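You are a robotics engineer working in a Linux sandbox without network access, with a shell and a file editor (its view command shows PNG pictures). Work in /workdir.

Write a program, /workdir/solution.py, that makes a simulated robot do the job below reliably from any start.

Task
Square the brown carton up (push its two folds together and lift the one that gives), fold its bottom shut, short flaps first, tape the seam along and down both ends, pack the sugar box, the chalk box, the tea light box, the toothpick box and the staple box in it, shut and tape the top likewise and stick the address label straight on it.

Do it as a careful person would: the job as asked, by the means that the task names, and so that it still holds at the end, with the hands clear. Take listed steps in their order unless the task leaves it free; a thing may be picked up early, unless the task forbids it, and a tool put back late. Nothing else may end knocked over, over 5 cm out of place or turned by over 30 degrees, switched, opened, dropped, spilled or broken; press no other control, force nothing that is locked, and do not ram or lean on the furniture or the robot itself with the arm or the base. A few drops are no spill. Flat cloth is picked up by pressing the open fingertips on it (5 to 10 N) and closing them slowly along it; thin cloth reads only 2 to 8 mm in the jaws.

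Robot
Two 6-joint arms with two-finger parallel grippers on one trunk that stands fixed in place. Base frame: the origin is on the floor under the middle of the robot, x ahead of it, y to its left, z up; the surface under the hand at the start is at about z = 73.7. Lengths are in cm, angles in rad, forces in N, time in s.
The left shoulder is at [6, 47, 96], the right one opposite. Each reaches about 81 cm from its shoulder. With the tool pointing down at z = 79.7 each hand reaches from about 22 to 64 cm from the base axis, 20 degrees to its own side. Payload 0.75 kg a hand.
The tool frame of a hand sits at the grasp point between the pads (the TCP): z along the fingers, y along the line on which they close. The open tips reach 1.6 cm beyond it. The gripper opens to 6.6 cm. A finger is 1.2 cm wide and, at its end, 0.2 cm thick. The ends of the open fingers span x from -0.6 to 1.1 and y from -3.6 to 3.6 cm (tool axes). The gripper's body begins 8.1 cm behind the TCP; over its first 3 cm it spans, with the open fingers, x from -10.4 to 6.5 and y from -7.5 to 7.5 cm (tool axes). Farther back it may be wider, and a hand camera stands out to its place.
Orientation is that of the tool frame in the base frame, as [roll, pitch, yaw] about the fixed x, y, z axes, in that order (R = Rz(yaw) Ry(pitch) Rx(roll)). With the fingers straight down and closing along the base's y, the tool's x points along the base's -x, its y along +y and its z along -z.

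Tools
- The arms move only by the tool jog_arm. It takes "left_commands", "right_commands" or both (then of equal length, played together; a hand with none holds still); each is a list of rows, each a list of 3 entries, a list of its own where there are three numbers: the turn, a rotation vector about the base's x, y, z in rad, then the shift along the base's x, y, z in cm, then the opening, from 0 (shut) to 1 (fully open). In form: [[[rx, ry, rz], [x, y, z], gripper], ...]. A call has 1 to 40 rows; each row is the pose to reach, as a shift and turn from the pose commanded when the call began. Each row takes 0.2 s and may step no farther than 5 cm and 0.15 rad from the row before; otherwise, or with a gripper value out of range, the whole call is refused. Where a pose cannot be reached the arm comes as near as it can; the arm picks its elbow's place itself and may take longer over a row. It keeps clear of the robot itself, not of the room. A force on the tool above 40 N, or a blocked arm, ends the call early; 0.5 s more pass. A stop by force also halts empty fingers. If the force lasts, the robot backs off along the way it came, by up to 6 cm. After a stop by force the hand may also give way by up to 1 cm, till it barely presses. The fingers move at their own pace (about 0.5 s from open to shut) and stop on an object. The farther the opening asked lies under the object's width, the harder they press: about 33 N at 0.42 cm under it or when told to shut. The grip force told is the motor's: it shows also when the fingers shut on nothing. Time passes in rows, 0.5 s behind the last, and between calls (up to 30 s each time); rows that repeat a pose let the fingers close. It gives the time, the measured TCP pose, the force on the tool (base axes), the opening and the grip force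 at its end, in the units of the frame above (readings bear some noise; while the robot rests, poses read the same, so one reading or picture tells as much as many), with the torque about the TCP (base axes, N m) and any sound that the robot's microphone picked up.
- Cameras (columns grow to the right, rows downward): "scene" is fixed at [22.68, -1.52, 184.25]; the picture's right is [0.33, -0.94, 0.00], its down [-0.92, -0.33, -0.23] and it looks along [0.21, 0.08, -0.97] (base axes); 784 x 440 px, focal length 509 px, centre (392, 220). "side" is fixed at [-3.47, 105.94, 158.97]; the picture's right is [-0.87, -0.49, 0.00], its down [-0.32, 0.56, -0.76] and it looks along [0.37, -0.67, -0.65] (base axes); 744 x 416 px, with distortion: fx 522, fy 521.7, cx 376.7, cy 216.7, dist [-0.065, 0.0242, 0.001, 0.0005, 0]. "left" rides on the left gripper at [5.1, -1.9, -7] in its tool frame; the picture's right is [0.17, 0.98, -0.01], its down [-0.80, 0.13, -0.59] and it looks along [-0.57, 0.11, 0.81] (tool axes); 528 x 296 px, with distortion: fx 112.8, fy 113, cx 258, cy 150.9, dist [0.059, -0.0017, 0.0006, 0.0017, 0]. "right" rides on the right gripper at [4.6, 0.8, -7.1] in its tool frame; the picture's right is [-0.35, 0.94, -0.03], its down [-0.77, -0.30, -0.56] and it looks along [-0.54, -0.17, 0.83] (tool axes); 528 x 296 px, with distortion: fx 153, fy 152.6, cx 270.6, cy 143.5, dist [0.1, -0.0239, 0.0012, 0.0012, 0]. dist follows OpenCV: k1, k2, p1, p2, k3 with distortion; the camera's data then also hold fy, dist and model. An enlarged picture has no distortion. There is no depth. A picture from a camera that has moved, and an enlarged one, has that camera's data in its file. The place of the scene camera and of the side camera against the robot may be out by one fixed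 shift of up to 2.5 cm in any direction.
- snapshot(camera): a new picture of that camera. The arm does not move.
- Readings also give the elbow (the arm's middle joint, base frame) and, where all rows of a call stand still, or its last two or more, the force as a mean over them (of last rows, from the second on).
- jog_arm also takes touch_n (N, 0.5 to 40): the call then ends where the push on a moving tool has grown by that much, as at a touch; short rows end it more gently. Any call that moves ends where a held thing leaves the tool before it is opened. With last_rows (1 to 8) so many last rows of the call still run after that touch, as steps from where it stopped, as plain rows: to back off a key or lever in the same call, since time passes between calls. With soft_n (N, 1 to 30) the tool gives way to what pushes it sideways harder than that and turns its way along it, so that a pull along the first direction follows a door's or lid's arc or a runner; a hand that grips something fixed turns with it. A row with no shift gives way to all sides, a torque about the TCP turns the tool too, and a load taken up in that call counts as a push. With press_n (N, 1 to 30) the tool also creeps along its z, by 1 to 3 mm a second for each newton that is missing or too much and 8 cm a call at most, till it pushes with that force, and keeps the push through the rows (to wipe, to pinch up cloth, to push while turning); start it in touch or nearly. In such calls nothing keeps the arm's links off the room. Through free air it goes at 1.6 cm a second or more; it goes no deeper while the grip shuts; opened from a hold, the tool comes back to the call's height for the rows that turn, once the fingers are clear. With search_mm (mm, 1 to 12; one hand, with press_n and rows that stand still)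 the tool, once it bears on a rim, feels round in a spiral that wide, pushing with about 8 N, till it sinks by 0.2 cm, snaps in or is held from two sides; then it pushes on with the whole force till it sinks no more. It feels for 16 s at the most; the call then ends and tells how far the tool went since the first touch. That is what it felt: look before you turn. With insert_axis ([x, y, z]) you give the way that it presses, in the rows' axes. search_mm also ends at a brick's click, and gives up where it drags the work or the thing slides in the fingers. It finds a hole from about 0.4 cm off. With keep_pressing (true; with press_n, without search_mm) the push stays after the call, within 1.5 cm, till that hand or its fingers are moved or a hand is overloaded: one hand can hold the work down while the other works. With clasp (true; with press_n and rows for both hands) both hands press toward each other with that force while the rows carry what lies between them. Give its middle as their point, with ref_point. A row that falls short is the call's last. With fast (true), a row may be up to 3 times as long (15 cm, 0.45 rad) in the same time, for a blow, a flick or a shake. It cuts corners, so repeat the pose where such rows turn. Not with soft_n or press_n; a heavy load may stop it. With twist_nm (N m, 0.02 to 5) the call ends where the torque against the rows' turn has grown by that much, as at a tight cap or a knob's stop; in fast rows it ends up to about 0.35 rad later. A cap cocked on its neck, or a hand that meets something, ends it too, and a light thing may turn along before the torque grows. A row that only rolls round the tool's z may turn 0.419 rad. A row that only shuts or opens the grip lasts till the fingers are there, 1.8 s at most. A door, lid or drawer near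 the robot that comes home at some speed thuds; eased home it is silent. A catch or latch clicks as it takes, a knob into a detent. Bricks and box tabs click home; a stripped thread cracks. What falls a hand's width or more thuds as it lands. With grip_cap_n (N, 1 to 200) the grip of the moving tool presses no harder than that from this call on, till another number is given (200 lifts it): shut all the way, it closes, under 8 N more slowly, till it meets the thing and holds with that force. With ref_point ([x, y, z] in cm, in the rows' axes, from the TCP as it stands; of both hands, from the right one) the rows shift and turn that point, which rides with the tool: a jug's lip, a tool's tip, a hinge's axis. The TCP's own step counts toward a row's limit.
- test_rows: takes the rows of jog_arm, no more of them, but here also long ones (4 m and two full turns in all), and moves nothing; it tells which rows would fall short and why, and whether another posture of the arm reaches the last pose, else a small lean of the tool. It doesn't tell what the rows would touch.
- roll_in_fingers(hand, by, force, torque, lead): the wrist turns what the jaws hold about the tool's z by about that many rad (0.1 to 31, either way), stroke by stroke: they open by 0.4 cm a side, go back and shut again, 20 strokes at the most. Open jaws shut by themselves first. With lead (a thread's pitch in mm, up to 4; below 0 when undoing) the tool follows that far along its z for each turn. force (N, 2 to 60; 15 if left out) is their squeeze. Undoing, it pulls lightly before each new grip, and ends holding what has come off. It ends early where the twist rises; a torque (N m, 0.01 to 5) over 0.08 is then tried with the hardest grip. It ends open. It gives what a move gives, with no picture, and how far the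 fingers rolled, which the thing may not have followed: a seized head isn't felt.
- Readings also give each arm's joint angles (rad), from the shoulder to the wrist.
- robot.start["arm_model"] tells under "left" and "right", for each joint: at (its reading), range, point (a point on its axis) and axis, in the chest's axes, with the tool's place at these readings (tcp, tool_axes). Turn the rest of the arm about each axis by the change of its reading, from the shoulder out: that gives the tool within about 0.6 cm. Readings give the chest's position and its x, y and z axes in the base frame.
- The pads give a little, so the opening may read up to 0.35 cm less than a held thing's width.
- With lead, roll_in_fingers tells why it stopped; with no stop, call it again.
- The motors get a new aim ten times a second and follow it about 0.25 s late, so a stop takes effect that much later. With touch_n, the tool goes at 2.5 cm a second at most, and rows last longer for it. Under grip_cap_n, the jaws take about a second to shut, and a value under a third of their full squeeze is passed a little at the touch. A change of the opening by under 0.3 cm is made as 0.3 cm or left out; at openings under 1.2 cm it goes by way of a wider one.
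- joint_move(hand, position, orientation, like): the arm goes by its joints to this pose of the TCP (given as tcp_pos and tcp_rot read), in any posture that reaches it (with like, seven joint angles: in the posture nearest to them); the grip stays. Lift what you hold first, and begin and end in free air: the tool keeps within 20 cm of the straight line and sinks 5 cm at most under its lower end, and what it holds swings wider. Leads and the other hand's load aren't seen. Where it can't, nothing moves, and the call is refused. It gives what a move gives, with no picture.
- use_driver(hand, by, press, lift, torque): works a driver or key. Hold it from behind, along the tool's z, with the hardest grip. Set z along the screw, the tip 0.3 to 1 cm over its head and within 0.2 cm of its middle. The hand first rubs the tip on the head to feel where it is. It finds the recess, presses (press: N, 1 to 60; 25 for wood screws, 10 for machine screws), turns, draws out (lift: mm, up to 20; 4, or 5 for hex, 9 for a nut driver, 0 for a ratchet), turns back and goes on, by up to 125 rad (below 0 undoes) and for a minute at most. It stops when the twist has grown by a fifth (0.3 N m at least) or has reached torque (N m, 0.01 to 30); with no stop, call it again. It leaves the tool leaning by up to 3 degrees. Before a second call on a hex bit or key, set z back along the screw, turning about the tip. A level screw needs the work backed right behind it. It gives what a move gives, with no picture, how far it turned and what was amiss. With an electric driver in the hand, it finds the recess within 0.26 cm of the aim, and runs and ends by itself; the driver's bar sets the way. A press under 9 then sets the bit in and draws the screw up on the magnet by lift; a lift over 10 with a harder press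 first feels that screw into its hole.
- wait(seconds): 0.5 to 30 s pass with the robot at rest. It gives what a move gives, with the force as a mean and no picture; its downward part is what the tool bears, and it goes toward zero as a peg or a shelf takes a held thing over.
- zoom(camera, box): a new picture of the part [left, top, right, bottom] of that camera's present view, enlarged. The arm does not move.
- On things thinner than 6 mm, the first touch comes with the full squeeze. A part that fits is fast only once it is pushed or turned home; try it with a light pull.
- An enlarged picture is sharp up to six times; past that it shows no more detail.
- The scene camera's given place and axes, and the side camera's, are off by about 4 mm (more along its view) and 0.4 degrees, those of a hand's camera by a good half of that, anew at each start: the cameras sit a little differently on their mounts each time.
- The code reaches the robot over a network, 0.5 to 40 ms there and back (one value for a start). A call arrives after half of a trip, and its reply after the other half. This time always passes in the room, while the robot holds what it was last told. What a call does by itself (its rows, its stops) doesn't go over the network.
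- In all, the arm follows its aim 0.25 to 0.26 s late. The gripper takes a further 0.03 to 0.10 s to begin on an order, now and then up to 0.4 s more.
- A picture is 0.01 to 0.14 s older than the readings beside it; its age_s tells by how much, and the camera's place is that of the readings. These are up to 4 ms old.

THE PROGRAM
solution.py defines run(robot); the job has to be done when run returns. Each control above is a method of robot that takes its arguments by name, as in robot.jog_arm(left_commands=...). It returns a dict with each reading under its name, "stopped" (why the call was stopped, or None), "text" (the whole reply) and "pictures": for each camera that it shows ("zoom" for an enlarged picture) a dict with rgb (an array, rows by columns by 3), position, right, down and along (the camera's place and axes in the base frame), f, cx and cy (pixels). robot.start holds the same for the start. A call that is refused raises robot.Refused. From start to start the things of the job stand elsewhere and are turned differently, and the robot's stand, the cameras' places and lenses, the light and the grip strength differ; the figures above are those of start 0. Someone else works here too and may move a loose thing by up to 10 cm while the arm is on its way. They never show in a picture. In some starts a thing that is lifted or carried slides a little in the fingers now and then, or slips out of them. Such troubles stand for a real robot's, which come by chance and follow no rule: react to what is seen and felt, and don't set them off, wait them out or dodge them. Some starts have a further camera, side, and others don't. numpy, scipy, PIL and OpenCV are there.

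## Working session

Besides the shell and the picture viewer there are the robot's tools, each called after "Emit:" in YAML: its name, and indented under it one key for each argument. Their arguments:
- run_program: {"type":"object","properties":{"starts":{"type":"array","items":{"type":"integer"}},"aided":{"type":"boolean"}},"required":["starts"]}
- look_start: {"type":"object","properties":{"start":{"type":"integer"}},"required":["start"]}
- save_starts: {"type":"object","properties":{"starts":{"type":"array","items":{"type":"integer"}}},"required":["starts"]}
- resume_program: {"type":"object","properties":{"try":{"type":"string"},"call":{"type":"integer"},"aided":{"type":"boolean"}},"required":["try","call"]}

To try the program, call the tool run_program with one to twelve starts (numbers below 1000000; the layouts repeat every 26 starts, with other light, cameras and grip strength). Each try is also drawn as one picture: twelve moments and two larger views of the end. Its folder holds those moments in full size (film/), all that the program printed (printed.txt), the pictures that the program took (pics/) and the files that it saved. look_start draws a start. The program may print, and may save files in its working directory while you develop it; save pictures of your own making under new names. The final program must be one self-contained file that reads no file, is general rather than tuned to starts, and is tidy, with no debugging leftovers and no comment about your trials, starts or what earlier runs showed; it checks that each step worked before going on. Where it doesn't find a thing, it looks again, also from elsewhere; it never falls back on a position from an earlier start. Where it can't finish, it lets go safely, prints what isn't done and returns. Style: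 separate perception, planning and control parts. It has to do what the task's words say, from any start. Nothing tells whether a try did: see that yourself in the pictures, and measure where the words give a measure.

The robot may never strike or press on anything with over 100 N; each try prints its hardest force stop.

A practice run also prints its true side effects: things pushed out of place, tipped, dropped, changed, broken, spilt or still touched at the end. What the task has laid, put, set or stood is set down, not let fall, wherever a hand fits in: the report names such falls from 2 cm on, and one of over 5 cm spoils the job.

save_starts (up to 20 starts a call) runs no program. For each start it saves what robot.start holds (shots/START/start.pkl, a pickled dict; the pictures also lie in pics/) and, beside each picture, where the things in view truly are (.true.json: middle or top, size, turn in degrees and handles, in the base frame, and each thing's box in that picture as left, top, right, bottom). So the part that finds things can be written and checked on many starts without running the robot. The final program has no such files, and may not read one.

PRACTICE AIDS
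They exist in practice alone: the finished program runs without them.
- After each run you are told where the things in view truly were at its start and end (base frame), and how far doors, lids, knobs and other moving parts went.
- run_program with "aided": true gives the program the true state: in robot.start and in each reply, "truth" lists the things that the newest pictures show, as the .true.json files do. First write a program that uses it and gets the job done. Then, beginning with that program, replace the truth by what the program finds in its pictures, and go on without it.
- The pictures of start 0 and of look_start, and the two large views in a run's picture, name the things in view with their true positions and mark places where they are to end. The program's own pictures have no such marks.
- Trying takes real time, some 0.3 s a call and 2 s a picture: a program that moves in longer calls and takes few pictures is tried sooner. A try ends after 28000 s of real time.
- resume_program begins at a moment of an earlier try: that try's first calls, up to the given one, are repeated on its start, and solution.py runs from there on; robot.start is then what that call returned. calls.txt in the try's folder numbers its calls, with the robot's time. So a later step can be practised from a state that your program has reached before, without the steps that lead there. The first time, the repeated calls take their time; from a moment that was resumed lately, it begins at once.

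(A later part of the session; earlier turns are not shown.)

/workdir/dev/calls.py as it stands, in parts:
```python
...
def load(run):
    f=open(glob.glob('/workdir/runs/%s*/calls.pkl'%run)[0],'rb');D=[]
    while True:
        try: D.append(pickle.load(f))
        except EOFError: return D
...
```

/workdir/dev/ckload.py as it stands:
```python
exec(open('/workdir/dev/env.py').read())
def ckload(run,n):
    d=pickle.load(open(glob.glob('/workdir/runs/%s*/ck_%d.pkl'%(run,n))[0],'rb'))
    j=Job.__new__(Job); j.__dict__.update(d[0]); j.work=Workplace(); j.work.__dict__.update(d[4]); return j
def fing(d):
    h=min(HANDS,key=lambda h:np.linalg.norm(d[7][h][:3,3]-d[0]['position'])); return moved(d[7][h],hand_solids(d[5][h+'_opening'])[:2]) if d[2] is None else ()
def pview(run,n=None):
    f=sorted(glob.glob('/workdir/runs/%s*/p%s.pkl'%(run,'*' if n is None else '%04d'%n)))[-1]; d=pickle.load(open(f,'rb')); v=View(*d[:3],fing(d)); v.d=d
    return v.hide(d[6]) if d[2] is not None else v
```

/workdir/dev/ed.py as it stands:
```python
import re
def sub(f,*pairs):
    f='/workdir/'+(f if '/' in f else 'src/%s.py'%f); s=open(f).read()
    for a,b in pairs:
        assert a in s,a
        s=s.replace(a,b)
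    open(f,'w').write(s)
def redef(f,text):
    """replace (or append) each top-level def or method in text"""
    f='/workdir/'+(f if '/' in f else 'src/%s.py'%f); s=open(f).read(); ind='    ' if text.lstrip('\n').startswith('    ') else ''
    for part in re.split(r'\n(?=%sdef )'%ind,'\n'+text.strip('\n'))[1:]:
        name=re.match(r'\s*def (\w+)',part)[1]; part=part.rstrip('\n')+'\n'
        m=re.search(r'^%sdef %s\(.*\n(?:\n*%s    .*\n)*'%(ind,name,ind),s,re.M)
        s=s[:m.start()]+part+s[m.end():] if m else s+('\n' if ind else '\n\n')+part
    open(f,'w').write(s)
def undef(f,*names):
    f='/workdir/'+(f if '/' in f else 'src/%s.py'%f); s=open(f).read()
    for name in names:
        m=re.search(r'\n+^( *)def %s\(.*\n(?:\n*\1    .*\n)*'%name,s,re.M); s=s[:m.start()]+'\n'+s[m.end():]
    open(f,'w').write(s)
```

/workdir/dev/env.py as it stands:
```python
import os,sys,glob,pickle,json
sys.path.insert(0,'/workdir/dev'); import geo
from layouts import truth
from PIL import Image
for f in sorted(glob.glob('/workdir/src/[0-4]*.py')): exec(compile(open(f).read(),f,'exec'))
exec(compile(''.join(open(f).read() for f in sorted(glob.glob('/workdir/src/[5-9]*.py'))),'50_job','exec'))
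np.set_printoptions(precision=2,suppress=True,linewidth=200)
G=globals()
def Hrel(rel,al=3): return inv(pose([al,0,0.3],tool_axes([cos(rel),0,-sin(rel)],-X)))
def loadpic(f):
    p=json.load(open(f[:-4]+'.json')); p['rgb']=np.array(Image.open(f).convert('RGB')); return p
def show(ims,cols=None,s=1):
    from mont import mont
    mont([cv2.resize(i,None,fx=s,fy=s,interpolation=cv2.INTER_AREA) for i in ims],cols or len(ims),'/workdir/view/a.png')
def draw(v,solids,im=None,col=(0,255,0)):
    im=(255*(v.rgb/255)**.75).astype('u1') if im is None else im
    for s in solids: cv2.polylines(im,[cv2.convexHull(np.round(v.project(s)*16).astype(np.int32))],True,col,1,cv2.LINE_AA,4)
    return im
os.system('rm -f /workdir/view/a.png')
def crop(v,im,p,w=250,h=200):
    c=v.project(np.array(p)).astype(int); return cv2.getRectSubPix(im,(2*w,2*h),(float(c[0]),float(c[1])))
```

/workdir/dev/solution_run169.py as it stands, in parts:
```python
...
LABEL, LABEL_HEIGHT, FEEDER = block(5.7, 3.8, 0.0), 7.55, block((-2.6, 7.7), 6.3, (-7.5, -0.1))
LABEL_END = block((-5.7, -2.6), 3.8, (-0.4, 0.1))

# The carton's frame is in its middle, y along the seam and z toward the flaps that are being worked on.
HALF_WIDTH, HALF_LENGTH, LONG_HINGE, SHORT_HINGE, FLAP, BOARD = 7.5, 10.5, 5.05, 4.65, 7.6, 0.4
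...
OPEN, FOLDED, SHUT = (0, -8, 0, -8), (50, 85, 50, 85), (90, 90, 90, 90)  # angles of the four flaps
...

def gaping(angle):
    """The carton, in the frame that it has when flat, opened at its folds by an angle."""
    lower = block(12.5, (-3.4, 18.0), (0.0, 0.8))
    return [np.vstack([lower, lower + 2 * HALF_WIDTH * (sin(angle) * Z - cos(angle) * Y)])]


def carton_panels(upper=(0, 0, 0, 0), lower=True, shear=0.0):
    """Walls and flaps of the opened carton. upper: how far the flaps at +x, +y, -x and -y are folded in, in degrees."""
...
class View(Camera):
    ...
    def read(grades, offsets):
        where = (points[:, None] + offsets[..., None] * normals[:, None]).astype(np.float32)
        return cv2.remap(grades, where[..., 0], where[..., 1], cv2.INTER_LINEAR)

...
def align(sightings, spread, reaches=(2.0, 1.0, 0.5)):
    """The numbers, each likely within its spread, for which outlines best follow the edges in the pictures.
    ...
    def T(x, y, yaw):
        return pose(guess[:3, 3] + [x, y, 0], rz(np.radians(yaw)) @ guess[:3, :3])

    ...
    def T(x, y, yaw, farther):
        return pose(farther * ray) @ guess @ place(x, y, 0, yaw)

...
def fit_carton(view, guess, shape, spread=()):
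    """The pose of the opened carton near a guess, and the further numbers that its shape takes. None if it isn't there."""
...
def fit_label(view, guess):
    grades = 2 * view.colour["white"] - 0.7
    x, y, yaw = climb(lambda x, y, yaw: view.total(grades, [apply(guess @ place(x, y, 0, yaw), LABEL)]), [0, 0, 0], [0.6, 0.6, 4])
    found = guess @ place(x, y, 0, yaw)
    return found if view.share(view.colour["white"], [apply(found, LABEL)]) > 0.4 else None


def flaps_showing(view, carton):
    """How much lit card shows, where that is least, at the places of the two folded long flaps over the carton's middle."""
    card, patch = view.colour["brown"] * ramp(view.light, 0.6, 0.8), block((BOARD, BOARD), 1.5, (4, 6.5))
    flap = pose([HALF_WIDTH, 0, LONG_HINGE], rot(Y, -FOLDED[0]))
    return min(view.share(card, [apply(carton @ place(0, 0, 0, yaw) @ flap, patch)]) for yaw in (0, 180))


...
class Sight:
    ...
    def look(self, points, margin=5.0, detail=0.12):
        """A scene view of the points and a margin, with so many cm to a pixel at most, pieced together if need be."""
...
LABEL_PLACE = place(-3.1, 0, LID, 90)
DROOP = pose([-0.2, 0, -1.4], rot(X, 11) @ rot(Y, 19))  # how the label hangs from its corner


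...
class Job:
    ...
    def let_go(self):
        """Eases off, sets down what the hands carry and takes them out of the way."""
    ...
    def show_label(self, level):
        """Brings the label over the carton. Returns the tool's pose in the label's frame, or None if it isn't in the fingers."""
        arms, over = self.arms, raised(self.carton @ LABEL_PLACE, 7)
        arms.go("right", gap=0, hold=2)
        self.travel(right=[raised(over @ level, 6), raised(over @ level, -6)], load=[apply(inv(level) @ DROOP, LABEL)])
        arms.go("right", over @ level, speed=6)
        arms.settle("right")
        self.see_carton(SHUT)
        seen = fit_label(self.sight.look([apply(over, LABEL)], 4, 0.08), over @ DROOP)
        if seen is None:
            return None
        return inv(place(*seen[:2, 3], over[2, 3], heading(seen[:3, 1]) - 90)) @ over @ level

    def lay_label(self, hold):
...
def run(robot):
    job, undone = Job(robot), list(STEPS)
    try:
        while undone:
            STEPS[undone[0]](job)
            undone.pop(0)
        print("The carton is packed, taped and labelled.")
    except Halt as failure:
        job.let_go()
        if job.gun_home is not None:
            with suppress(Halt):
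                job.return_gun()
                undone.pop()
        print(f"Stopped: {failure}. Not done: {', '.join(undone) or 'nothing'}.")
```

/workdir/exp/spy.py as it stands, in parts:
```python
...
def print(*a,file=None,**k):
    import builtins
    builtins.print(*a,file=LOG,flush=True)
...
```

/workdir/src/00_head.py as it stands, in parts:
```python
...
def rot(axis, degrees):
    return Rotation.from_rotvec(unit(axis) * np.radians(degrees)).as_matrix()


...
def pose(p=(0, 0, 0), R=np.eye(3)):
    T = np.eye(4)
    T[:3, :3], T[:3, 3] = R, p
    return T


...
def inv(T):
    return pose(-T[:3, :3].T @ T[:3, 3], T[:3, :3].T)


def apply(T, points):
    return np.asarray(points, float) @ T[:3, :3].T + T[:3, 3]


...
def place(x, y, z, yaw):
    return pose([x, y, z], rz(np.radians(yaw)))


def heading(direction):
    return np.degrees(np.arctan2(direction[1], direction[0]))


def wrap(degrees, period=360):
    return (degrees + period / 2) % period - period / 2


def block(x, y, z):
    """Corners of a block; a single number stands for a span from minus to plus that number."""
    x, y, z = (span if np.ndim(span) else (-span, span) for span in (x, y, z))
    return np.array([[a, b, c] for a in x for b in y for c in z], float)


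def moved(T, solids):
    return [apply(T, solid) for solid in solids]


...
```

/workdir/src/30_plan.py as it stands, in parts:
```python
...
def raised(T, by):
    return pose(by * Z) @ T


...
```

View /workdir/view/a.png

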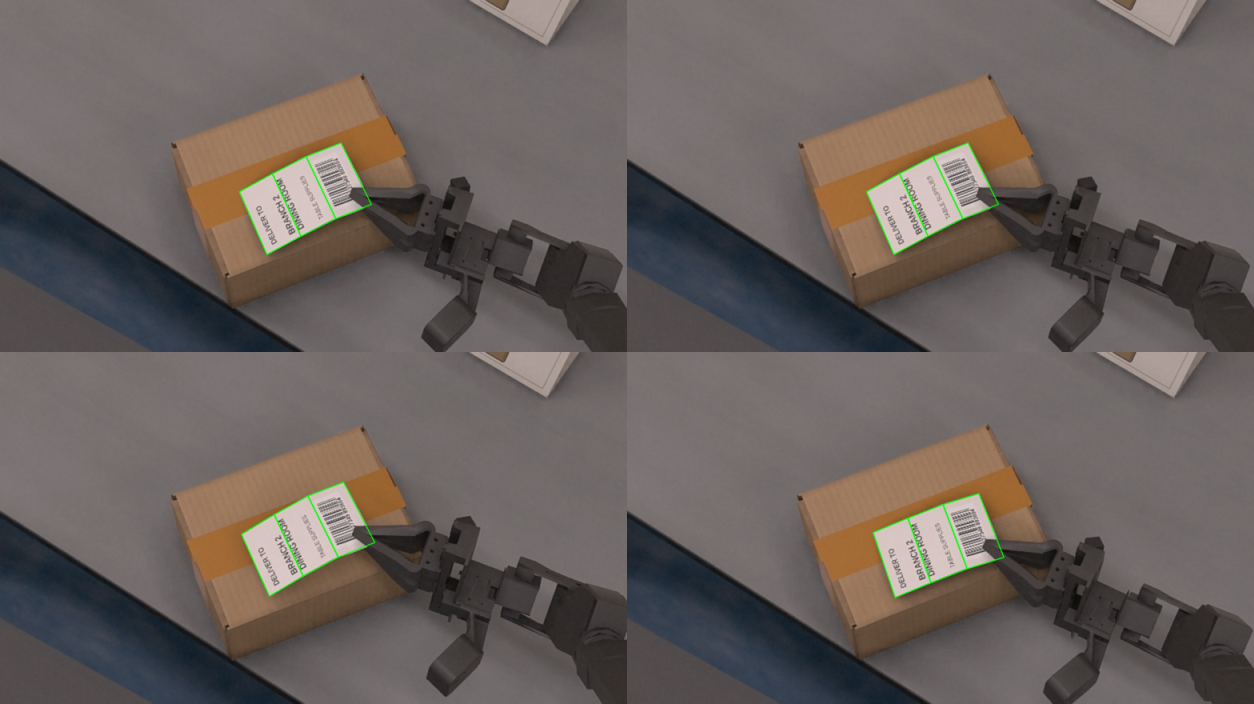

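```bash
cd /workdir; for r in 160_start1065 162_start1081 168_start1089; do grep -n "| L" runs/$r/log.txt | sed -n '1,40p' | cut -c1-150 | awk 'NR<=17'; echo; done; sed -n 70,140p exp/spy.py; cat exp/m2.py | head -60
```

```text
550:#650 r [41.  -0.7 91.5] e [-0.  -0.1 -0.1] F [-4 -3  3] o 0.0 | L[39.   3.  89.8] 53 t23 C[46.1 12.2 79. ] 53
551:#653 r [41.4 -0.2 86.3] e [-0.  -0.1  0.3] F [-4 -3  5] o 0.0 | L[39.5  3.7 85.3] 52 t13 C[46.1 12.3 79. ] 53
552:#654 l [35.   6.2 90.8] e [ 0.1 -0.3  0.6] F [-1  2  1] o 0.0 | L[39.5  3.7 85.3] 52 t13 C[46.1 12.3 79. ] 53
553:#655 l [35.1  6.6 85.7] e [0.  0.1 0. ] F [0 0 3] o 0.0 | L[39.5  3.7 85.3] 52 t12 C[46.1 12.3 79. ] 53
554:#656 l [35.1  6.5 84.7] e [0.1 0.1 0.7] F [-4  4 15] o 0.0 | L[39.5  3.7 85.2] 53 t27 C[46.1 12.3 79. ] 53
555:#657 l [36.1  5.6 85.9] e [ 0.  -0.   0.2] F [-2  4  0] o 0.0 | L[39.4  3.7 85.3] 53 t12 C[46.1 12.3 79. ] 53
556:#658 l [36.3  5.7 84.6] e [0.3 0.1 0.6] F [-3  3 16] o 0.0 | L[39.5  3.7 85.2] 54 t30 C[46.1 12.3 79. ] 53
557:#659 r [41.5 -0.2 86.9] e [ 0.1 -0.   0.2] F [ 3  3 -4] o 1.5 | L[39.6  3.7 85.6] 55 t15 C[46.1 12.4 79. ] 53
558:#660 r [40.8 -5.3 92.6] e [ 0.  -0.1 -0. ] F [ 4  3 -4] o 1.5 | L[39.8  3.6 84.5] 55 t6 C[46.1 12.4 79. ] 53
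559:#661 r [  9.9 -76.1 105.9] e [-0.1 -0.1 -0.1] F [ 0 -1 -2] o 1.5 | L[39.8  3.5 84.4] 55 t5 C[46.1 12.4 79. ] 53
560:#662 l [34.5  6.9 85.6] e [ 0.1  0.1 -0.1] F [ 3 -6 -2] o 0.0 | L[39.8  3.6 84.3] 54 t0 C[46.1 12.4 79. ] 53
561:#663 l [34.5  6.9 84.6] e [0.  0.1 0.6] F [-4  5 15] o 0.0 | L[39.8  3.5 84.3] 54 t0 C[46.2 12.3 79. ] 53
562:#664 l [36.   5.7 86. ] e [ 0.1 -0.   0.3] F [-2  5  0] o 0.0 | L[39.8  3.5 84.3] 54 t0 C[46.2 12.3 79. ] 53
563:#665 l [36.   5.7 84.7] e [ 0.1 -0.   0.7] F [-3  2 14] o 0.0 | L[39.8  3.5 84.3] 54 t0 C[46.2 12.3 79. ] 53
564:#666 l [37.5  4.8 85.8] e [0.1 0.2 0.1] F [-2  5  1] o 0.0 | L[39.8  3.5 84.3] 54 t0 C[46.1 12.3 79. ] 53
565:#667 l [37.6  4.7 84.7] e [0.2 0.1 0.7] F [-2  3 15] o 0.0 | L[39.8  3.5 84.3] 54 t0 C[46.1 12.3 79. ] 53
566:#668 l [38.9  3.6 85.8] e [0.1 0.1 0.1] F [-3  5  0] o 0.0 | L[39.7  3.6 84.3] 54 t0 C[46.1 12.4 79. ] 53

625:#794 r [41.3 -0.5 91.5] e [ 0.2 -0.2 -0.2] F [-3 -2  2] o 0.0 | L[39.   3.  89.8] 51 t22 C[46.5 12.  79.2] 50
626:#795 r [41.4 -0.3 91.7] e [0.3 0.  0. ] F [1 2 0] o 0.0 | L[39.1  3.3 90.1] 50 t20 C[46.5 12.  79.2] 50
627:#796 r [41.2 -0.4 91.5] e [ 0.1 -0.1 -0.2] F [2 1 0] o 0.0 | L[39.   3.2 89.9] 50 t21 C[46.5 12.  79.2] 50
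628:#797 r [40.9 -0.3 91.3] e [-0.1  0.  -0.4] F [ 1  0 -1] o 0.0 | L[38.7  3.3 89.8] 50 t21 C[46.5 12.  79.2] 50
629:#800 r [41.4  0.2 86.5] e [-0.4  0.1  0.4] F [-2 -2  4] o 0.0 | L[39.3  4.1 85.5] 50 t14 C[46.5 12.1 79.2] 50
630:#801 l [35.4  6.6 90.9] e [ 0.  -0.4  0.5] F [-1  1  1] o 0.0 | L[39.3  4.1 85.6] 50 t13 C[46.5 12.1 79.2] 50
631:#802 l [35.3  6.8 85.9] e [-0.1 -0.1  0.1] F [ 0 -1  3] o 0.0 | L[39.3  4.1 85.6] 50 t13 C[46.5 12.1 79.2] 50
632:#803 l [35.5  6.8 84.8] e [ 0.  -0.1  0.7] F [-3  3 13] o 0.0 | L[39.4  4.1 85.5] 51 t30 C[46.5 12.1 79.1] 50
633:#804 l [36.5  6.  86. ] e [ 0.  -0.   0.1] F [-2  2  0] o 0.0 | L[39.2  4.1 85.6] 51 t13 C[46.5 12.1 79.2] 50
634:#805 l [36.6  6.  84.8] e [ 0.1 -0.1  0.6] F [-2  3 15] o 0.0 | L[39.3  4.  85.4] 51 t33 C[46.5 12.1 79.1] 50
635:#806 r [41.3  0.1 87. ] e [-0.5  0.1  0.2] F [ 2  2 -4] o 1.5 | L[39.5  4.1 85.9] 52 t17 C[46.5 12.2 79.1] 51
636:#807 r [40.2 -4.9 92.7] e [-0.6 -0.  -0.1] F [ 4  3 -4] o 1.5 | L[39.7  3.9 84.6] 52 t5 C[46.5 12.2 79.1] 51
637:#808 r [ 10.1 -76.1 105.7] e [ 0.1 -0.1 -0.3] F [ 0 -1 -2] o 1.5 | L[39.7  3.9 84.6] 52 t5 C[46.5 12.2 79.1] 51
638:#809 l [35.   7.3 85.9] e [ 0.1 -0.   0. ] F [ 4 -5 -2] o 0.0 | L[39.6  3.9 84.4] 52 t0 C[46.5 12.3 79.1] 51
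639:#810 l [35.   7.4 84.7] e [ 0.1 -0.   0.6] F [-4  4 14] o 0.0 | L[39.7  3.8 84.4] 52 t0 C[46.5 12.2 79.1] 51
640:#811 l [36.4  6.2 86.1] e [ 0.1 -0.   0.3] F [-3  5  1] o 0.0 | L[39.7  3.8 84.4] 52 t0 C[46.5 12.2 79.1] 51
641:#812 l [36.4  6.1 84.8] e [ 0.1 -0.   0.7] F [-2  2 15] o 0.0 | L[39.7  3.8 84.4] 52 t0 C[46.5 12.1 79.1] 51

572:#703 r [40.8 -0.5 97.9] e [-0.2  0.1 -0.2] F [2 0 2] o 0.0 | L[37.8  3.2 96.3] 52 t23 C[44.6 12.2 79.9] 53
573:#704 r [40.8 -0.3 92.1] e [-0.3  0.2 -0. ] F [-4 -3  2] o 0.0 | L[37.8  3.3 90.4] 52 t23 C[44.6 12.2 79.9] 53
574:#705 r [41.1 -0.6 92.1] e [ 0.  -0.1 -0. ] F [-3 -2  2] o 0.0 | L[38.1  3.1 90.6] 52 t21 C[44.6 12.2 79.9] 53
575:#708 r [41.7 -0.8 86.9] e [ 0.2 -0.1  0.4] F [-6 -3  6] o 0.0 | L[38.6  3.2 86.1] 53 t12 C[44.6 12.3 79.9] 53
576:#709 l [34.9  6.2 91. ] e [-0.2 -0.3  0.3] F [-3  4  1] o 0.0 | L[38.6  3.2 86.1] 53 t12 C[44.6 12.3 79.9] 53
577:#710 l [34.9  6.2 86.1] e [-0.2 -0.2 -0.1] F [ 1 -1  2] o 0.0 | L[38.6  3.2 86.1] 53 t12 C[44.6 12.3 79.9] 53
578:#711 l [35.1  6.2 85.3] e [-0.  -0.2  0.8] F [-4  8 18] o 0.0 | L[38.8  3.2 86. ] 53 t10 C[44.7 12.2 79.9] 53
579:#712 l [36.1  5.5 86.4] e [-0.1 -0.2  0.2] F [-3  4  1] o 0.0 | L[38.7  3.1 86.1] 53 t12 C[44.7 12.2 79.9] 53
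580:#713 l [36.2  5.5 85.3] e [ 0.1 -0.1  0.7] F [-4  6 16] o 0.0 | L[38.8  3.1 86. ] 54 t28 C[44.7 12.2 79.9] 53
581:#714 r [41.9 -0.8 87.6] e [ 0.4 -0.1  0.4] F [ 4  3 -3] o 1.5 | L[38.9  3.1 86.1] 54 t27 C[44.7 12.3 79.9] 54
582:#715 r [40.9 -5.7 93.2] e [ 0.1 -0.  -0. ] F [ 4  2 -5] o 1.5 | L[39.1  3.  85.3] 54 t5 C[44.7 12.3 79.9] 54
583:#716 r [ 10.  -75.8 106.1] e [0.  0.2 0.1] F [ 0 -1 -2] o 1.5 | L[39.1  3.  85.3] 54 t5 C[44.7 12.3 79.9] 54
584:#717 l [34.5  6.9 86.2] e [-0.1  0.1 -0. ] F [ 4 -5 -2] o 0.0 | L[39.   3.1 85.1] 54 t0 C[44.7 12.4 79.9] 53
585:#718 l [34.6  6.7 85.2] e [ 0.  -0.1  0.7] F [-5  6 18] o 0.0 | L[39.1  2.9 85.1] 54 t0 C[44.7 12.2 79.9] 54
586:#719 l [36.1  5.6 86.2] e [ 0.1 -0.1  0. ] F [-3  4  1] o 0.0 | L[39.1  2.9 85.1] 54 t0 C[44.7 12.2 79.9] 54
587:#720 l [36.1  5.5 85.3] e [ 0.1 -0.2  0.7] F [-4  4 18] o 0.0 | L[39.3  2.7 85.1] 54 t0 C[44.8 12.  79.9] 54
588:#721 l [37.5  4.6 86.3] e [-0.  -0.   0.1] F [-3  4  0] o 0.0 | L[39.2  2.8 85.1] 54 t0 C[44.8 12.1 79.9] 54

    SPY=Spy(robot)
    if at is None:
        SPY.cams={k:{a:b for a,b in v.items() if a!='rgb'} for k,v in robot.start['pictures'].items()}; SPY.t0=dict(SPY.truth); SPY.job=Job(SPY); return SPY.job
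    j,a,s=Job.__new__(Job),Arms.__new__(Arms),Sight.__new__(Sight)
    j.work=Workplace()
    for o,d in zip((j,a,s,SPY,j.work),pickle.load(open(glob.glob('/workdir/runs/%s*/ck_%d.pkl'%at)[0],'rb'))): o.__dict__.update(d)
    j.robot=a.robot=s.robot=SPY; s.arms=a; j.overview=None; j.__dict__.setdefault('failed_slides',0); a.__dict__.setdefault('sounds',''); j.__dict__.setdefault('leg_rise',0.); s.__dict__.setdefault('hand_greys',both(lambda _:[])); j.arms,j.sight,SPY.job=a,s,j; return j
def run(robot):
    try: main(robot)
    except Exception: log('FAIL',[(f.name,f.lineno) for f in traceback.extract_tb(sys.exc_info()[2])][2:9],traceback.format_exc().strip().split("\n")[-1])
def handpic(h,name,box=None):
    im=SPY.zoom(camera=h,box=box or SPY.job.sight.frames[h])['pictures']['zoom']['rgb']; Image.fromarray((255*(im/255)**.7).astype('u1')).save('v%04d_%s.png'%(SPY.n,name))
def true_gun():
    t=SPY.fresh.get('red tape gun'); j=SPY.job
    if t is None or 'handles' not in t: return None
    R0=(j.arms.pose('right')@inv(j.gun_hold))[:3,:3]
    def res(x):
        R=Rotation.from_rotvec(x[:3]).as_matrix()@R0; p=x[3:]; h=np.hypot(R[0,0],R[1,0])
        return np.r_[p-t['handles'][0],p+R@[9.35,1.75,0]-t['centre'],wrap(heading(R[:,0])-t['yaw'])*0.1*h*(h>0.4),0.1*(np.degrees(np.arccos(R[2,2]))-t['tilt']),0.7*(np.abs(R[2])@[30.7,12.5,5.8]-np.diff(t['foot_top_z'])),x[:3]*0.05]
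    x=optimize.least_squares(res,np.r_[0,0,0,t['handles'][0]]).x
    return pose(x[3:],Rotation.from_rotvec(x[:3]).as_matrix()@R0)
def holdtext(H): return '%s rel%.0f tw%.0f ca%.0f'%(H[:3,3],np.degrees(np.arctan2(-H[2,2],H[0,2])),np.degrees(H[0,1]),np.degrees(H[2,1]))
def gunlog():
    G=true_gun(); j=SPY.job; c=SPY.fresh.get('brown carton')
    if G is None: return 'no gun'
    K=j.carton
    if c: K=min((place(*c['centre'],c['yaw']+90)@pose(7.7*X)@place(0,0,0,a) for a in(0,180)),key=lambda T:abs(wrap(heading(T[:3,0])-45))) if j.foot>7 else K
    Q=inv(K)@G
    return 'G%s R%s ln%.0f'%(holdtext(inv(G)@j.arms.pose('right')),apply(Q,ROLLER),np.degrees(np.arctan2(-Q[1,0],-Q[2,0])))
_fh=fit_held_gun
def fit_held_gun(view,tool,hold):
    r=_fh(view,tool,hold); keep(view,'gun',moved(tool@inv(hold if r is None else r),[GUN_HANDLE,GUN_ROLL,GUN_ROLLER])); G=true_gun()
    if r is None or G is not None and (np.linalg.norm(apply(G,ROLLER)-apply(tool@inv(r),ROLLER))>1.1 or apart(r,TAPING_HOLD)>1.3): log('  held#%d'%SPY.n,None if r is None else holdtext(r).split(' tw')[0],gunlog().split(' R')[0])
    return r
def lab(name,size=30):
    j=SPY.job; side(name,j.arms.tip('right'),size); t=SPY.fresh.get('address label')
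    if t is None: j.sight.look(j.work.carton); t=SPY.fresh.get('address label')
    if t: log(name,'#%d'%SPY.n,'tool',apply(inv(j.arms.pose('right')),t['centre']),'C',apply(inv(j.carton),t['centre']),'yaw %.0f tilt %d'%(wrap(t['yaw']-heading(j.carton[:3,0])),t['tilt']),t['foot_top_z'],t['size'],'o',j.arms.opening('right'))
    else: log(name,'unseen')

_pf=Job.push_folds
def _pf2(s,st,steps):
    w=_pf(s,st,steps)
    if steps[-1][0]<50: log('w',w)
    return w
Job.push_folds=_pf2

def print(*a,file=None,**k):
    import builtins
    builtins.print(*a,file=LOG,flush=True)
_st,_ro=Job.stick,Job.roll
def _ro2(s,*a,**k):
    r=_ro(s,*a,**k); SPY.__dict__.setdefault('rips',[]).append(('-r' if k.get('speed')!=2.5 else '_R')[r]); return r
def _st2(s,*a,**k):
    SPY.rips=[]
    try: return _st(s,*a,**k)
    finally: log(''.join(SPY.rips))
Job.stick,Job.roll=_st2,_ro2

_sc=Job.see_carton
def _sc2(s,f):
    r=_sc(s,f); who=traceback.extract_stack()[-2].name
    if who.startswith('fold') and (r[1]<45 and r[3]<45 or abs(r[1]-25)<20 or 'long' in who and min(r[::2])<40): log(np.round(r).astype(int),' '.join(x for x in SPY.state().split(' C')[0].split()[1:] if x[1]=='bt'[s.foot<7]))
    return r
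Job.see_carton=_sc2

def legs():
    j=SPY.job; j.see_carton(SHUT); K=j.carton; ims=[]
    for h in HANDS:
        s=SIDE[h]; c=apply(K,[0,s*10.9,0]); j.arms.gap[h]=FULL_OPENING
        Ts=[pose(c-9*R[:,2],R@rot(Y,22)) for R in (tool_axes(K[:3,:3]@rot(Z,a)@[0,-s*cos(e),-sin(e)],b*Z) for e in(40,52) for a in(0,20,-20,40,-40) for b in(1,-1))]
def steps(j,start=0):
    for n,f in list(STEPS.items())[start:]: f(j); ck(f.__name__)
    t=SPY.truth.get('address label'); keep(j.look_over_table(),'end')
    if t: log('label',apply(inv(j.carton),t['centre']),wrap(t['yaw']-SPY.truth['brown carton']['yaw'],90),t['foot_top_z'])
def main(robot): steps(begin(robot)); legs()
```

```bash
cd /workdir; for d in runs/1[3-6][0-9]_*; do f=$d/log.txt; [ -f $f ] || f=$d/printed.txt; n=$(grep -c "Trying again.*right hand): the held thing left\|Trying again.*gun has slipped" $f); if [ "$n" != 0 ]; then echo "$d $n $(wc -l < $d/calls.txt) | $(grep "^FAIL\|^Stopped" $f | sed 's/.*\] //' | cut -c1-100) | $(grep -c 'not where it was seen' $f)"; fi; done; echo; for d in runs/1[4-6][0-9]_*; do f=$d/log.txt; [ -f $f ] || f=$d/printed.txt; x=$(grep "^FAIL\|^Stopped" $f | sed 's/.*\] //' | cut -c1-110); [ -n "$x" ] && echo $d $x; done; ls -d runs/1[4-6][0-9]_* | sed 's/_.*//' | uniq -c | tr '\n' ' '
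```

```text
runs/138_start59 2 771 |  | 0
runs/140_start1002 1 830 |  | 0
runs/140_start1005 1 374 | <run_path>.Halt: no tape shows on the seam | 0
runs/145_start1022 2 837 |  | 0
runs/149_start1034 1 371 | <run_path>.Halt: stopped in row 6 (right hand): the held thing left the tool | 0
runs/149_start1043 2 860 |  | 0
runs/149_start1046 2 741 | <run_path>.Halt: stopped in row 4 (right hand): the held thing left the tool | 0
runs/150_start1046 1 722 |  | 0
runs/160_start1064 1 813 |  | 0
runs/162_start1073 1 814 |  | 0
runs/162_start1074 1 876 |  | 0
runs/162_start1082 1 785 |  | 0
runs/168_start1097 2 1095 |  | 0
runs/169_start1110 1 1555 | Stopped: the tape gun is not where it was seen. Not done: put the tape gun back. | 4

runs/140_start1003 <run_path>.Halt: no tape shows on the seam
runs/140_start1005 <run_path>.Halt: no tape shows on the seam
runs/140_start1006 <run_path>.Halt: the staple box is not where it was seen
runs/141_start1012 <run_path>.Halt: stopped in row 5 (right hand): the held thing left the tool
runs/143_start1022 Stopped: the chalk box is out of reach. Not done: pack the boxes, fold the top shut, tape the top, stick the l
runs/144_start1012 <run_path>.FellShort: an arm fell short of its pose
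runs/146_start1022 <run_path>.Halt: the chalk box is not where it was seen
runs/148_start1033 <run_path>.Halt: the tea light box cannot be gripped where it lies now
runs/148_start1034 <run_path>.Halt: a flap was missed
runs/149_start1034 <run_path>.Halt: stopped in row 6 (right hand): the held thing left the tool
runs/149_start1046 <run_path>.Halt: stopped in row 4 (right hand): the held thing left the tool
runs/152_start1052 <run_path>.Halt: the right hand cannot get at the carton's end
runs/152_start1055 <run_path>.Halt: the chalk box is nowhere to be seen
runs/152_start1061 <run_path>.Halt: the toothpick box is out of reach
runs/153_start1061 <run_path>.Halt: a flap was missed
runs/154_start1061 <run_path>.Halt: the carton did not open
runs/155_start1061 <run_path>.Halt: stopped in row 8 (left hand): the arm was blocked (hand on something outside)
runs/156_start1061 KeyError
runs/159_start1061 AttributeError: Can't get local object 'main.<locals>.fake'
runs/160_start1055 <run_path>.Halt: the tape gun is nowhere to be seen
runs/164_start1065 <run_path>.Done
runs/165_start1065 <run_path>.Halt: the tape did not stick
runs/166_start1065 <run_path>.Done
runs/169_start1110 Stopped: the tape gun is not where it was seen. Not done: put the tape gun back.
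     10 runs/140      10 runs/141       1 runs/142      10 runs/143       1 runs/144       4 runs/145       1 runs/146       1 runs/147      12 runs/148      12 runs/149       1 runs/150       1 runs/151      12 runs/152       1 runs/153       1 runs/154       1 runs/155       1 runs/156       1 runs/157       1 runs/158       1 runs/159      12 runs/160       1 runs/161      12 runs/162      12 runs/163       1 runs/164       1 runs/165       1 runs/166       1 runs/167      12 runs/168      12 runs/169 
```

```bash
cd /workdir; awk '{print $4}' runs/169_start1110/calls.txt | uniq -c | awk '{s+=$1; if (s>740 && s<900) printf "%s:%s%s ", s, $1, substr($2,1,1)}'; echo; ls runs/169_start1110/pics | grep png | sed 's/_zoom.png//' | sort -n | awk '$1>810 && $1<930' | tr '\n' ' '; python3 - <<'E'
from PIL import Image
import numpy as np,glob
ims=[]
for d in sorted(glob.glob('/workdir/runs/169_*')+glob.glob('/workdir/runs/163_*')):
    f=sorted(glob.glob(d+'/film/*.png'))
    k=7 if d.endswith('1110') else 10
    a=np.array(Image.open(f[1]).convert('RGB')).astype(float); b=np.array(Image.open(f[k]).convert('RGB')).astype(float)
    m=(255*((a*.35+b*.65)/255)**.6).astype('u1'); h,w=m.shape[:2]
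    ims.append(np.array(Image.fromarray(m[:int(h*.85),int(w*.42):]).resize((240,200))))
Image.fromarray(np.vstack([np.hstack(ims[i:i+6]) for i in range(0,24,6)])).save('/workdir/view/a.png')
E
```

```text
756:35j 758:2z 766:8j 775:9z 776:1j 777:1z 782:5j 783:1j 786:3j 794:8z 795:1j 796:1j 797:1z 799:2j 800:1z 802:2j 803:1z 805:2j 806:1z 807:1j 815:8z 816:1j 817:1z 819:2j 820:1z 822:2j 823:1z 825:2j 826:1z 829:3j 830:1z 832:2j 840:8z 841:1j 842:1z 844:2j 845:1z 847:2j 848:1z 850:2j 851:1z 854:3j 855:1z 857:2j 865:8z 866:1j 867:1z 869:2j 870:1z 872:2j 873:1z 875:2j 876:1z 879:3j 880:1z 882:2j 890:8z 891:1j 892:1z 894:2j 895:1z 897:2j 898:1z 
815 816 825 826 827 828 829 830 831 832 833 835 845 846 847 848 849 850 851 852 855 858 862 865 867 868 869 870 871 872 873 874 876 879 882 885 889 893 894 895 896 897 898 899 900 902 905 908 911 915 918 919 920 921 922 923 924 925 927 
```

View /workdir/view/a.png

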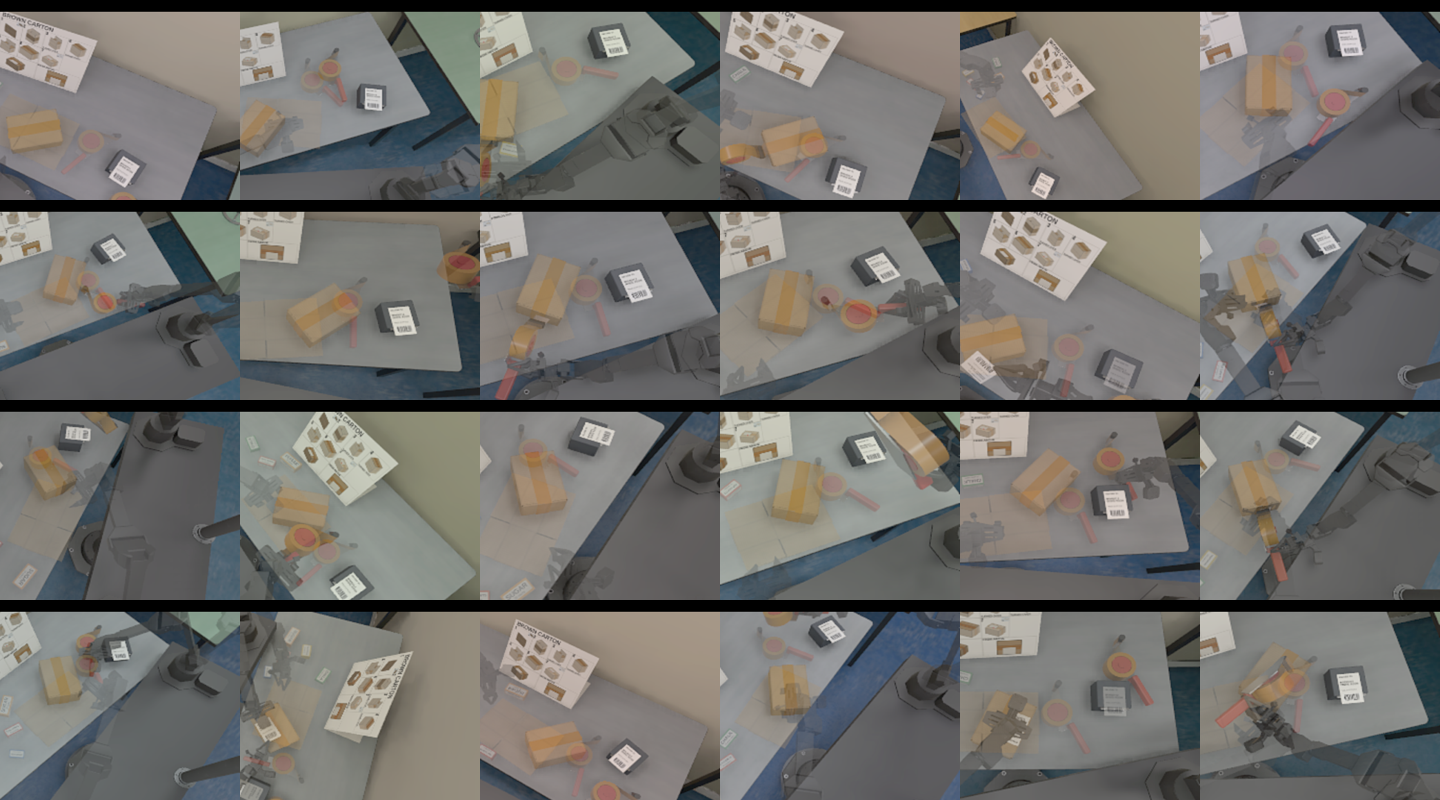

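```bash
cd /workdir; cat > /tmp/e1.py <<'E'
exec(open('/workdir/dev/ed.py').read())
sub('33_plan_label',('''DROOP = pose([-0.2, 0, -1.4], rot(X, 11) @ rot(Y, 19))  # how the label hangs from its corner
''',''))
sub('15_things',('''LABEL_END = block((-5.7, -2.6), 3.8, (-0.4, 0.1))
''','''LABEL_END = block((-5.7, -2.6), 3.8, (-0.4, 0.1))
DROOP = pose([-0.2, 0, -1.4], rot(X, 11) @ rot(Y, 19))  # roughly how the label hangs from its corner
'''),('''def gaping(angle):''','''def drooping(twist, *bends):
    """The label in three strips, twisted and bent down as it hangs from its free end."""
    hinge, strips = pose([-5.7, 0, 0], rot(X, twist)), []
    for bend in bends:
        hinge = hinge @ pose(0 * X, rot(Y, bend))
        strips.append(apply(hinge, block((0, 3.8), 3.8, 0.0)))
        hinge = hinge @ pose(3.8 * X)
    return strips


def gaping(angle):'''))
sub('20_sight',('''def flaps_showing(''','''def fit_held_label(view, guess):
    """The pose that the label in the fingers would have if it did not droop. None if it isn't seen."""
    def shape(x, y, yaw, z, *more):
        return moved(start @ place(x, y, z, yaw), drooping(*np.add(more, [5, 3, 20, 5])))

    rough = fit_label(view, guess @ DROOP)
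    if rough is None:
        return None
    start = place(*rough[:2, 3], guess[2, 3], heading(rough[:3, 1]) - 90)
    paper = ndimage.grey_closing(view.colour["white"], 7)
    (x, y, yaw, *_), _ = align([(view, paper, 1 - paper, shape)], [2, 2, 15, 1, 15, 8, 20, 8], (1.5, 0.8, 0.4))
    return start @ place(x, y, 0, yaw)


def flaps_showing('''))
sub('56_job_label',('''        seen = fit_label(self.sight.look([apply(over, LABEL)], 4, 0.08), over @ DROOP)
        if seen is None:
            return None
        return inv(place(*seen[:2, 3], over[2, 3], heading(seen[:3, 1]) - 90)) @ over @ level
''','''        seen = fit_held_label(self.sight.look([apply(over, LABEL)], 4, 0.08), over)
        return None if seen is None else inv(seen) @ over @ level
'''))
sub('58_job_run',('''                undone.pop()
''','''                undone.pop()
            job.let_go()
'''))
E
python3 /tmp/e1.py; cat > /tmp/lab6.py <<'E'
exec(open('/workdir/dev/ckload.py').read())
D=pickle.load(open('/tmp/lab.pkl','rb')); R=[]
for name,p,g,c0,e,old,h in D:
    fs=sorted(glob.glob('/workdir/runs/%s/p*.pkl'%name))
    if not fs: continue
    for f in fs[::-1]:
        d=pickle.load(open(f,'rb')); t=d[4].get('address label'); c=d[3]['brown carton']
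        if t and t['centre'][2]>c['centre'][2]+9: break
    else: continue
    v=pview(name,int(f[-8:-4])); K=place(*c['centre'],c['yaw']+90); K=min((K@pose(7.7*X)@place(0,0,0,a) for a in(0,180)),key=lambda T:abs(wrap(heading(T[:3,0])-45)))
    K=fit_carton(pview(name,int(f[-8:-4])-1),place(*c0[:2,3],c['centre'][2],heading(c0[:3,0])),lambda:carton_panels(SHUT,False))[0]
    over=raised(K@LABEL_PLACE,7); o=fit_label(v,over@DROOP); n=fit_held_label(v,over)
    yo=wrap(heading(o[:3,1])-heading(over[:3,1])); yn=wrap(heading(n[:3,1])-heading(over[:3,1]))
    R.append([e,e+yo-yn,*(inv(over)@n)[:2,3]-(inv(over)@o)[:2,3]])
R=np.array(R); print(len(R),R.mean(0),R.std(0),abs(R).max(0))
E
python3 /tmp/lab6.py; sed -n 150,208p src/32_plan_tape.py; grep -n "^def " -A1 src/00_head.py | grep -v "^--" | cut -c1-150; grep -n "class Workplace" -A32 src/30_plan.py;  grep -n "^def \(reachable\|clearance\|handy\|distance\|best_margin\)" -A8 src/30_plan.py
```

```text
33 [ 0.58 -0.1   0.18 -0.1 ] [1.18 0.74 0.13 0.14] [3.39 2.11 0.33 0.44]
             for curve, far in product((0, -0.3, 0.3, -0.6, 0.6), range(2, 39))]
    limits = [(1.5, 10.2), (1.5, 10.5), (1.5, 10.8)] + at_a_pinch * [(0.9, 10.8), (0.9, HOLDING_TORQUE)]
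    return next((goal for limit, goal in product(limits, filter(workable, goals)) if last_leg(work, goal, hold, *limit)), None)


def starting_places(work, carton):
    """Places for the carton, the handiest first, at which the tape can be begun and from which it can be finished."""
    def grid(ys, xs, yaws):
        return [place(x, y, carton[2, 3], yaw) for y, x, yaw in product(ys, xs, yaws)]

    def free(T):
        return distance(apply(T, body), work.solids("carton", "table")) > 1.5 and work.bears([drum(T[:2, 3], 4.5, (0,))])

    body = lattice([block(8, 11, LID)], 3)
    places = sorted(grid((1, 3.3, 5.6, 8), (36.8, 38.5), (45, 40, 35, 52, 59)), key=lambda T: apart(T, carton)) \
        + grid(range(-5, 9, 2), (40.5, 42.5), (45, 40, 35, 52)) + grid(range(10, 25, 2), (37, 34), (45, 40, 35, 30))
    for T in chain([carton], filter(free, places)):
        room, torque = (1.5, 10.75) if T is carton else (2.5, LIFTING_TORQUE)
        if first_leg(work, T, TAPING_HOLD, room, torque) and finishing_place(work, T, TAPING_HOLD) is not None:
            yield T


def inward_lift(work, gun, path):
    """The lifting path with the gun nearly level and, as far as the table under it is free, slanting away from the table's edge."""
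    points, blocks = apply(gun, lattice(GUN_BLOCKS, 2.5)), work.solids("gun", "table")
    drifts = sorted((far * rot(Z, bearing) @ X for far, bearing in product((14, 10, 6, 3), range(-75, 76, 15))),
                    key=lambda drift: -drift[0])
    drifts = [drift for drift in drifts
              if all(distance(points + share * drift, blocks) > min(1.5, distance(points, blocks)) for share in (0.2, 0.5, 1))]
    for drift, tilt in product(drifts + [0 * X], (20, 0)):
        slanted = [pose(share * drift) @ T @ nudged(0, 0, 0, 0, tilt * min(1, 3 * share), 0)
                   for T, share in zip(path, (0, 0.1, 0.4, 1))]
        steps = [blend(A, B, share) for A, B in zip(slanted, slanted[1:]) for share in (0.25, 0.5, 0.75, 1)]
        if reachable("right", steps, gun_burden(gun_grip(30)), 0.22, 10) and clearance(slanted[1:], 2.0, blocks) > 1.5:
            return slanted
    return path


def gun_tracks(work, goal):
    """Free ways over the table, the straightest first, along which the gun can slide to a goal."""
    points, blocks, shares = lattice(GUN_BLOCKS, 2.5), work.solids("gun", "table"), np.linspace(0, 1, 13)
    straight = [blend(work.gun @ GUN_MIDDLE, goal @ GUN_MIDDLE, share) @ inv(GUN_MIDDLE) for share in shares]
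    for bulge in sorted(product(range(-12, 13, 4), range(-12, 13, 4), [0]), key=np.linalg.norm):
        track = [pose(np.multiply(bulge, 4 * share * (1 - share))) @ T for share, T in zip(shares, straight)]
        rooms = [distance(apply(T, points), blocks) for T in track]
        if min(rooms) > min(1.2, rooms[0], rooms[-1]) - 0.1 and work.bears([apply(track[6], GUN_HUB)]):
            yield track


def gun_slides(work, goal):
    """The paths, best first, on which the right hand slides the gun to a goal, by its handle or by the boss on its hub."""
    by_handle = [gun_grip(angle, 0, aside) for aside, angle in product((0, 1, -1), (80, 60))]
    by_boss = [at(GUN_BOSS - 0.35 * Z, rot(Z, turn) @ rot(Y, -pitch) @ DOWN, TIP + pitch / 35 * X)
               for pitch, turn in product((0, 10, 20), range(0, 360, 30))]
    for (margin, holds), track in product(((0.15, by_handle + by_boss), (0.02, by_handle)), islice(gun_tracks(work, goal), 4)):
        for hold in holds:
            path = [backed(track[0] @ hold, 7), *(T @ hold for T in track), backed(track[-1] @ hold, 7)]
            if reachable("right", path, margin=margin) and clearance(path, GUN_GAP, work.solids("gun", "table")) > 0.6:
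                yield path
29:def both(each):
30-    return {hand: each(hand) for hand in HANDS}
33:def unit(v):
34-    v = np.asarray(v, float)
38:def rot(axis, degrees):
39-    return Rotation.from_rotvec(unit(axis) * np.radians(degrees)).as_matrix()
42:def rotvec(R):
43-    return Rotation.from_matrix(R[:3, :3]).as_rotvec()
46:def pose(p=(0, 0, 0), R=np.eye(3)):
47-    T = np.eye(4)
52:def nudged(x, y, z, *degrees):
53-    return pose([x, y, z], Rotation.from_rotvec(np.radians(degrees)).as_matrix())
56:def inv(T):
57-    return pose(-T[:3, :3].T @ T[:3, 3], T[:3, :3].T)
60:def apply(T, points):
61-    return np.asarray(points, float) @ T[:3, :3].T + T[:3, 3]
64:def blend(A, B, s):
65-    turn = Rotation.from_rotvec(s * rotvec(B[:3, :3] @ A[:3, :3].T)).as_matrix()
69:def travel_time(A, B, speed, turn):
70-    return max(np.linalg.norm(B[:3, 3] - A[:3, 3]) / speed, np.degrees(np.linalg.norm(rotvec(B[:3, :3] @ A[:3, :3].T))) / turn)
73:def apart(A, B):
74-    return np.linalg.norm(A[:3, 3] - B[:3, 3])
77:def tool_axes(fingers, bracket):
78-    """Tool orientation from the way the fingers point and the side on which the camera bracket stands out."""
84:def cos(degrees):
85-    return np.cos(np.radians(degrees))
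88:def sin(degrees):
89-    return np.sin(np.radians(degrees))
92:def place(x, y, z, yaw):
93-    return pose([x, y, z], rz(np.radians(yaw)))
96:def heading(direction):
97-    return np.degrees(np.arctan2(direction[1], direction[0]))
100:def wrap(degrees, period=360):
101-    return (degrees + period / 2) % period - period / 2
104:def block(x, y, z):
105-    """Corners of a block; a single number stands for a span from minus to plus that number."""
110:def moved(T, solids):
111-    return [apply(T, solid) for solid in solids]
114:def drum(centre, radius, z):
115-    return np.array([[centre[0] + radius * cos(a), centre[1] + radius * sin(a), c] for a in range(0, 360, 15) for c in z])
130:def rx(a):
131-    return np.array([[1, 0, 0], [0, np.cos(a), -np.sin(a)], [0, np.sin(a), np.cos(a)]])
134:def ry(a):
135-    return np.array([[np.cos(a), 0, np.sin(a)], [0, 1, 0], [-np.sin(a), 0, np.cos(a)]])
138:def rz(a):
139-    return np.array([[np.cos(a), -np.sin(a), 0], [np.sin(a), np.cos(a), 0], [0, 0, 1]])
142:def forward(hand, q):
143-    """Tool pose, elbow and wrist for six joint angles (signs as on the right arm)."""
151:def inverse(hand, T, near=None):
152-    """Elbow-up joint angles for a tool pose, nearest to a posture; None where it is too far."""
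172:def joint_margins(hand, poses, q):
173-    """The least room, in rad, that each joint keeps from its limits and from a straight elbow or wrist along a path."""
185:def postures(hand, T):
186-    """The joint angles that give a tool pose, with the wrist bent either way."""
191:def best_margin(hand, poses):
192-    return max((joint_margins(hand, poses, q).min() for q in postures(hand, poses[0])), default=-np.inf)
18:class Workplace:
19-    """What is known of the things on the table."""
20-
21-    def __init__(self):
22-        self.table, self.top, self.sign, self.feeder, self.carton = None, None, [], [], []
23-        self.boxes, self.gun, self.label = {}, None, None
24-
25-    def solids(self, *without):
26-        if self.table is None:
27-            return [PLATFORM, block((15, 100), 90, (60, 83))]
28-        parts = {name: [apply(T, box_corners(name))] for name, T in self.boxes.items()}
29-        parts.update(table=[block((15, 100), 90, (self.table - 5, self.table))], platform=[PLATFORM, *ARM_MOUNTS], sign=self.sign,
30-                     feeder=self.feeder, carton=self.carton, gun=[] if self.gun is None else moved(self.gun, GUN_BLOCKS))
31-        return [solid for name, solids in parts.items() if name not in without for solid in solids]
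32-
33-    def bears(self, solids):
34-        return not (outline_mask(solids) > self.top).any()
35-
36-    def bench(self, name, height=0.0):
37-        """The carton's pose for a kind of work, as far inside the table's edge as need be and may be."""
38-        (x, y, yaw), way, room = BENCHES[name]
39-        edge = cv2.convexHull(PLAN[self.top > 0].astype(np.float32))
40-        spots = np.linspace((0, 0), way, 11) + (x, y)
41-        spot = next((spot for spot in spots if cv2.pointPolygonTest(edge, spot, True) > room), spots[-1])
42-        return place(*spot, self.table + height, yaw)
43-
44-
45-def lattice(solids, spacing=1.8):
46-    """Points that fill six-sided solids."""
47-    points = []
48-    for solid in solids:
49-        grid = solid.reshape(2, 2, 2, 3)
50-        for axis in range(3):
57:def distance(points, blocks):
58-    """The least distance from points to blocks, below zero inside of them."""
59-    least = np.inf
60-    for corners in blocks:
61-        edges = corners[[4, 2, 1]] - corners[0]
62-        out = np.abs((points - corners.mean(axis=0)) @ unit(edges).T) - np.linalg.norm(edges, axis=1) / 2
63-        least = min(least, np.min(np.linalg.norm(np.maximum(out, 0), axis=1) + np.minimum(out.max(axis=1), 0)))
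64-    return least
65-
--
72:def clearance(poses, gap, blocks, load=()):
73-    points = np.vstack([hand_points(gap), *load])
74-    return distance(np.vstack([apply(T, points) for T in poses]), blocks)
75-
76-
77-def off_platform(T, gap, pivot):
78-    """A pose tilted about a point of the tool or shifted, if need be, till the hand is clear of the robot's platform."""
79-    options = (option for step in range(13)
80-               for option in (at(apply(T, pivot), rot(Y, step) @ T[:3, :3], pivot), pose(0.14 * step * X) @ T))
--
84:def reachable(hand, poses, burden=(0.0, TIP), margin=0.08, torque=LIFTING_TORQUE):
85-    return best_margin(hand, poses) > margin and all(shoulder_torque(hand, inverse(hand, T), burden) < torque for T in poses)
86-
87-
88:def handy(hand, T):
89-    """Whether a pose is well within reach."""
90-    return reachable(hand, [T]) and inverse(hand, T)[2] > 0.6
91-
92-
93-def first(options, missing):
94-    for option in options:
95-        return option
96-    raise Halt(missing)
```

```bash
cd /workdir; python3 - <<'E'
exec(open('/workdir/dev/env.py').read())
d='/workdir/runs/169_start1110/pics/'
ims=[]
for n in (849,850,851,852,855,858):
    p=loadpic(d+'%d_zoom.png'%n); ims.append(cv2.resize((255*(p['rgb']/255)**.6).astype('u1'),(490,275)))
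show(ims,3)
E
```

```text
(no output)
```

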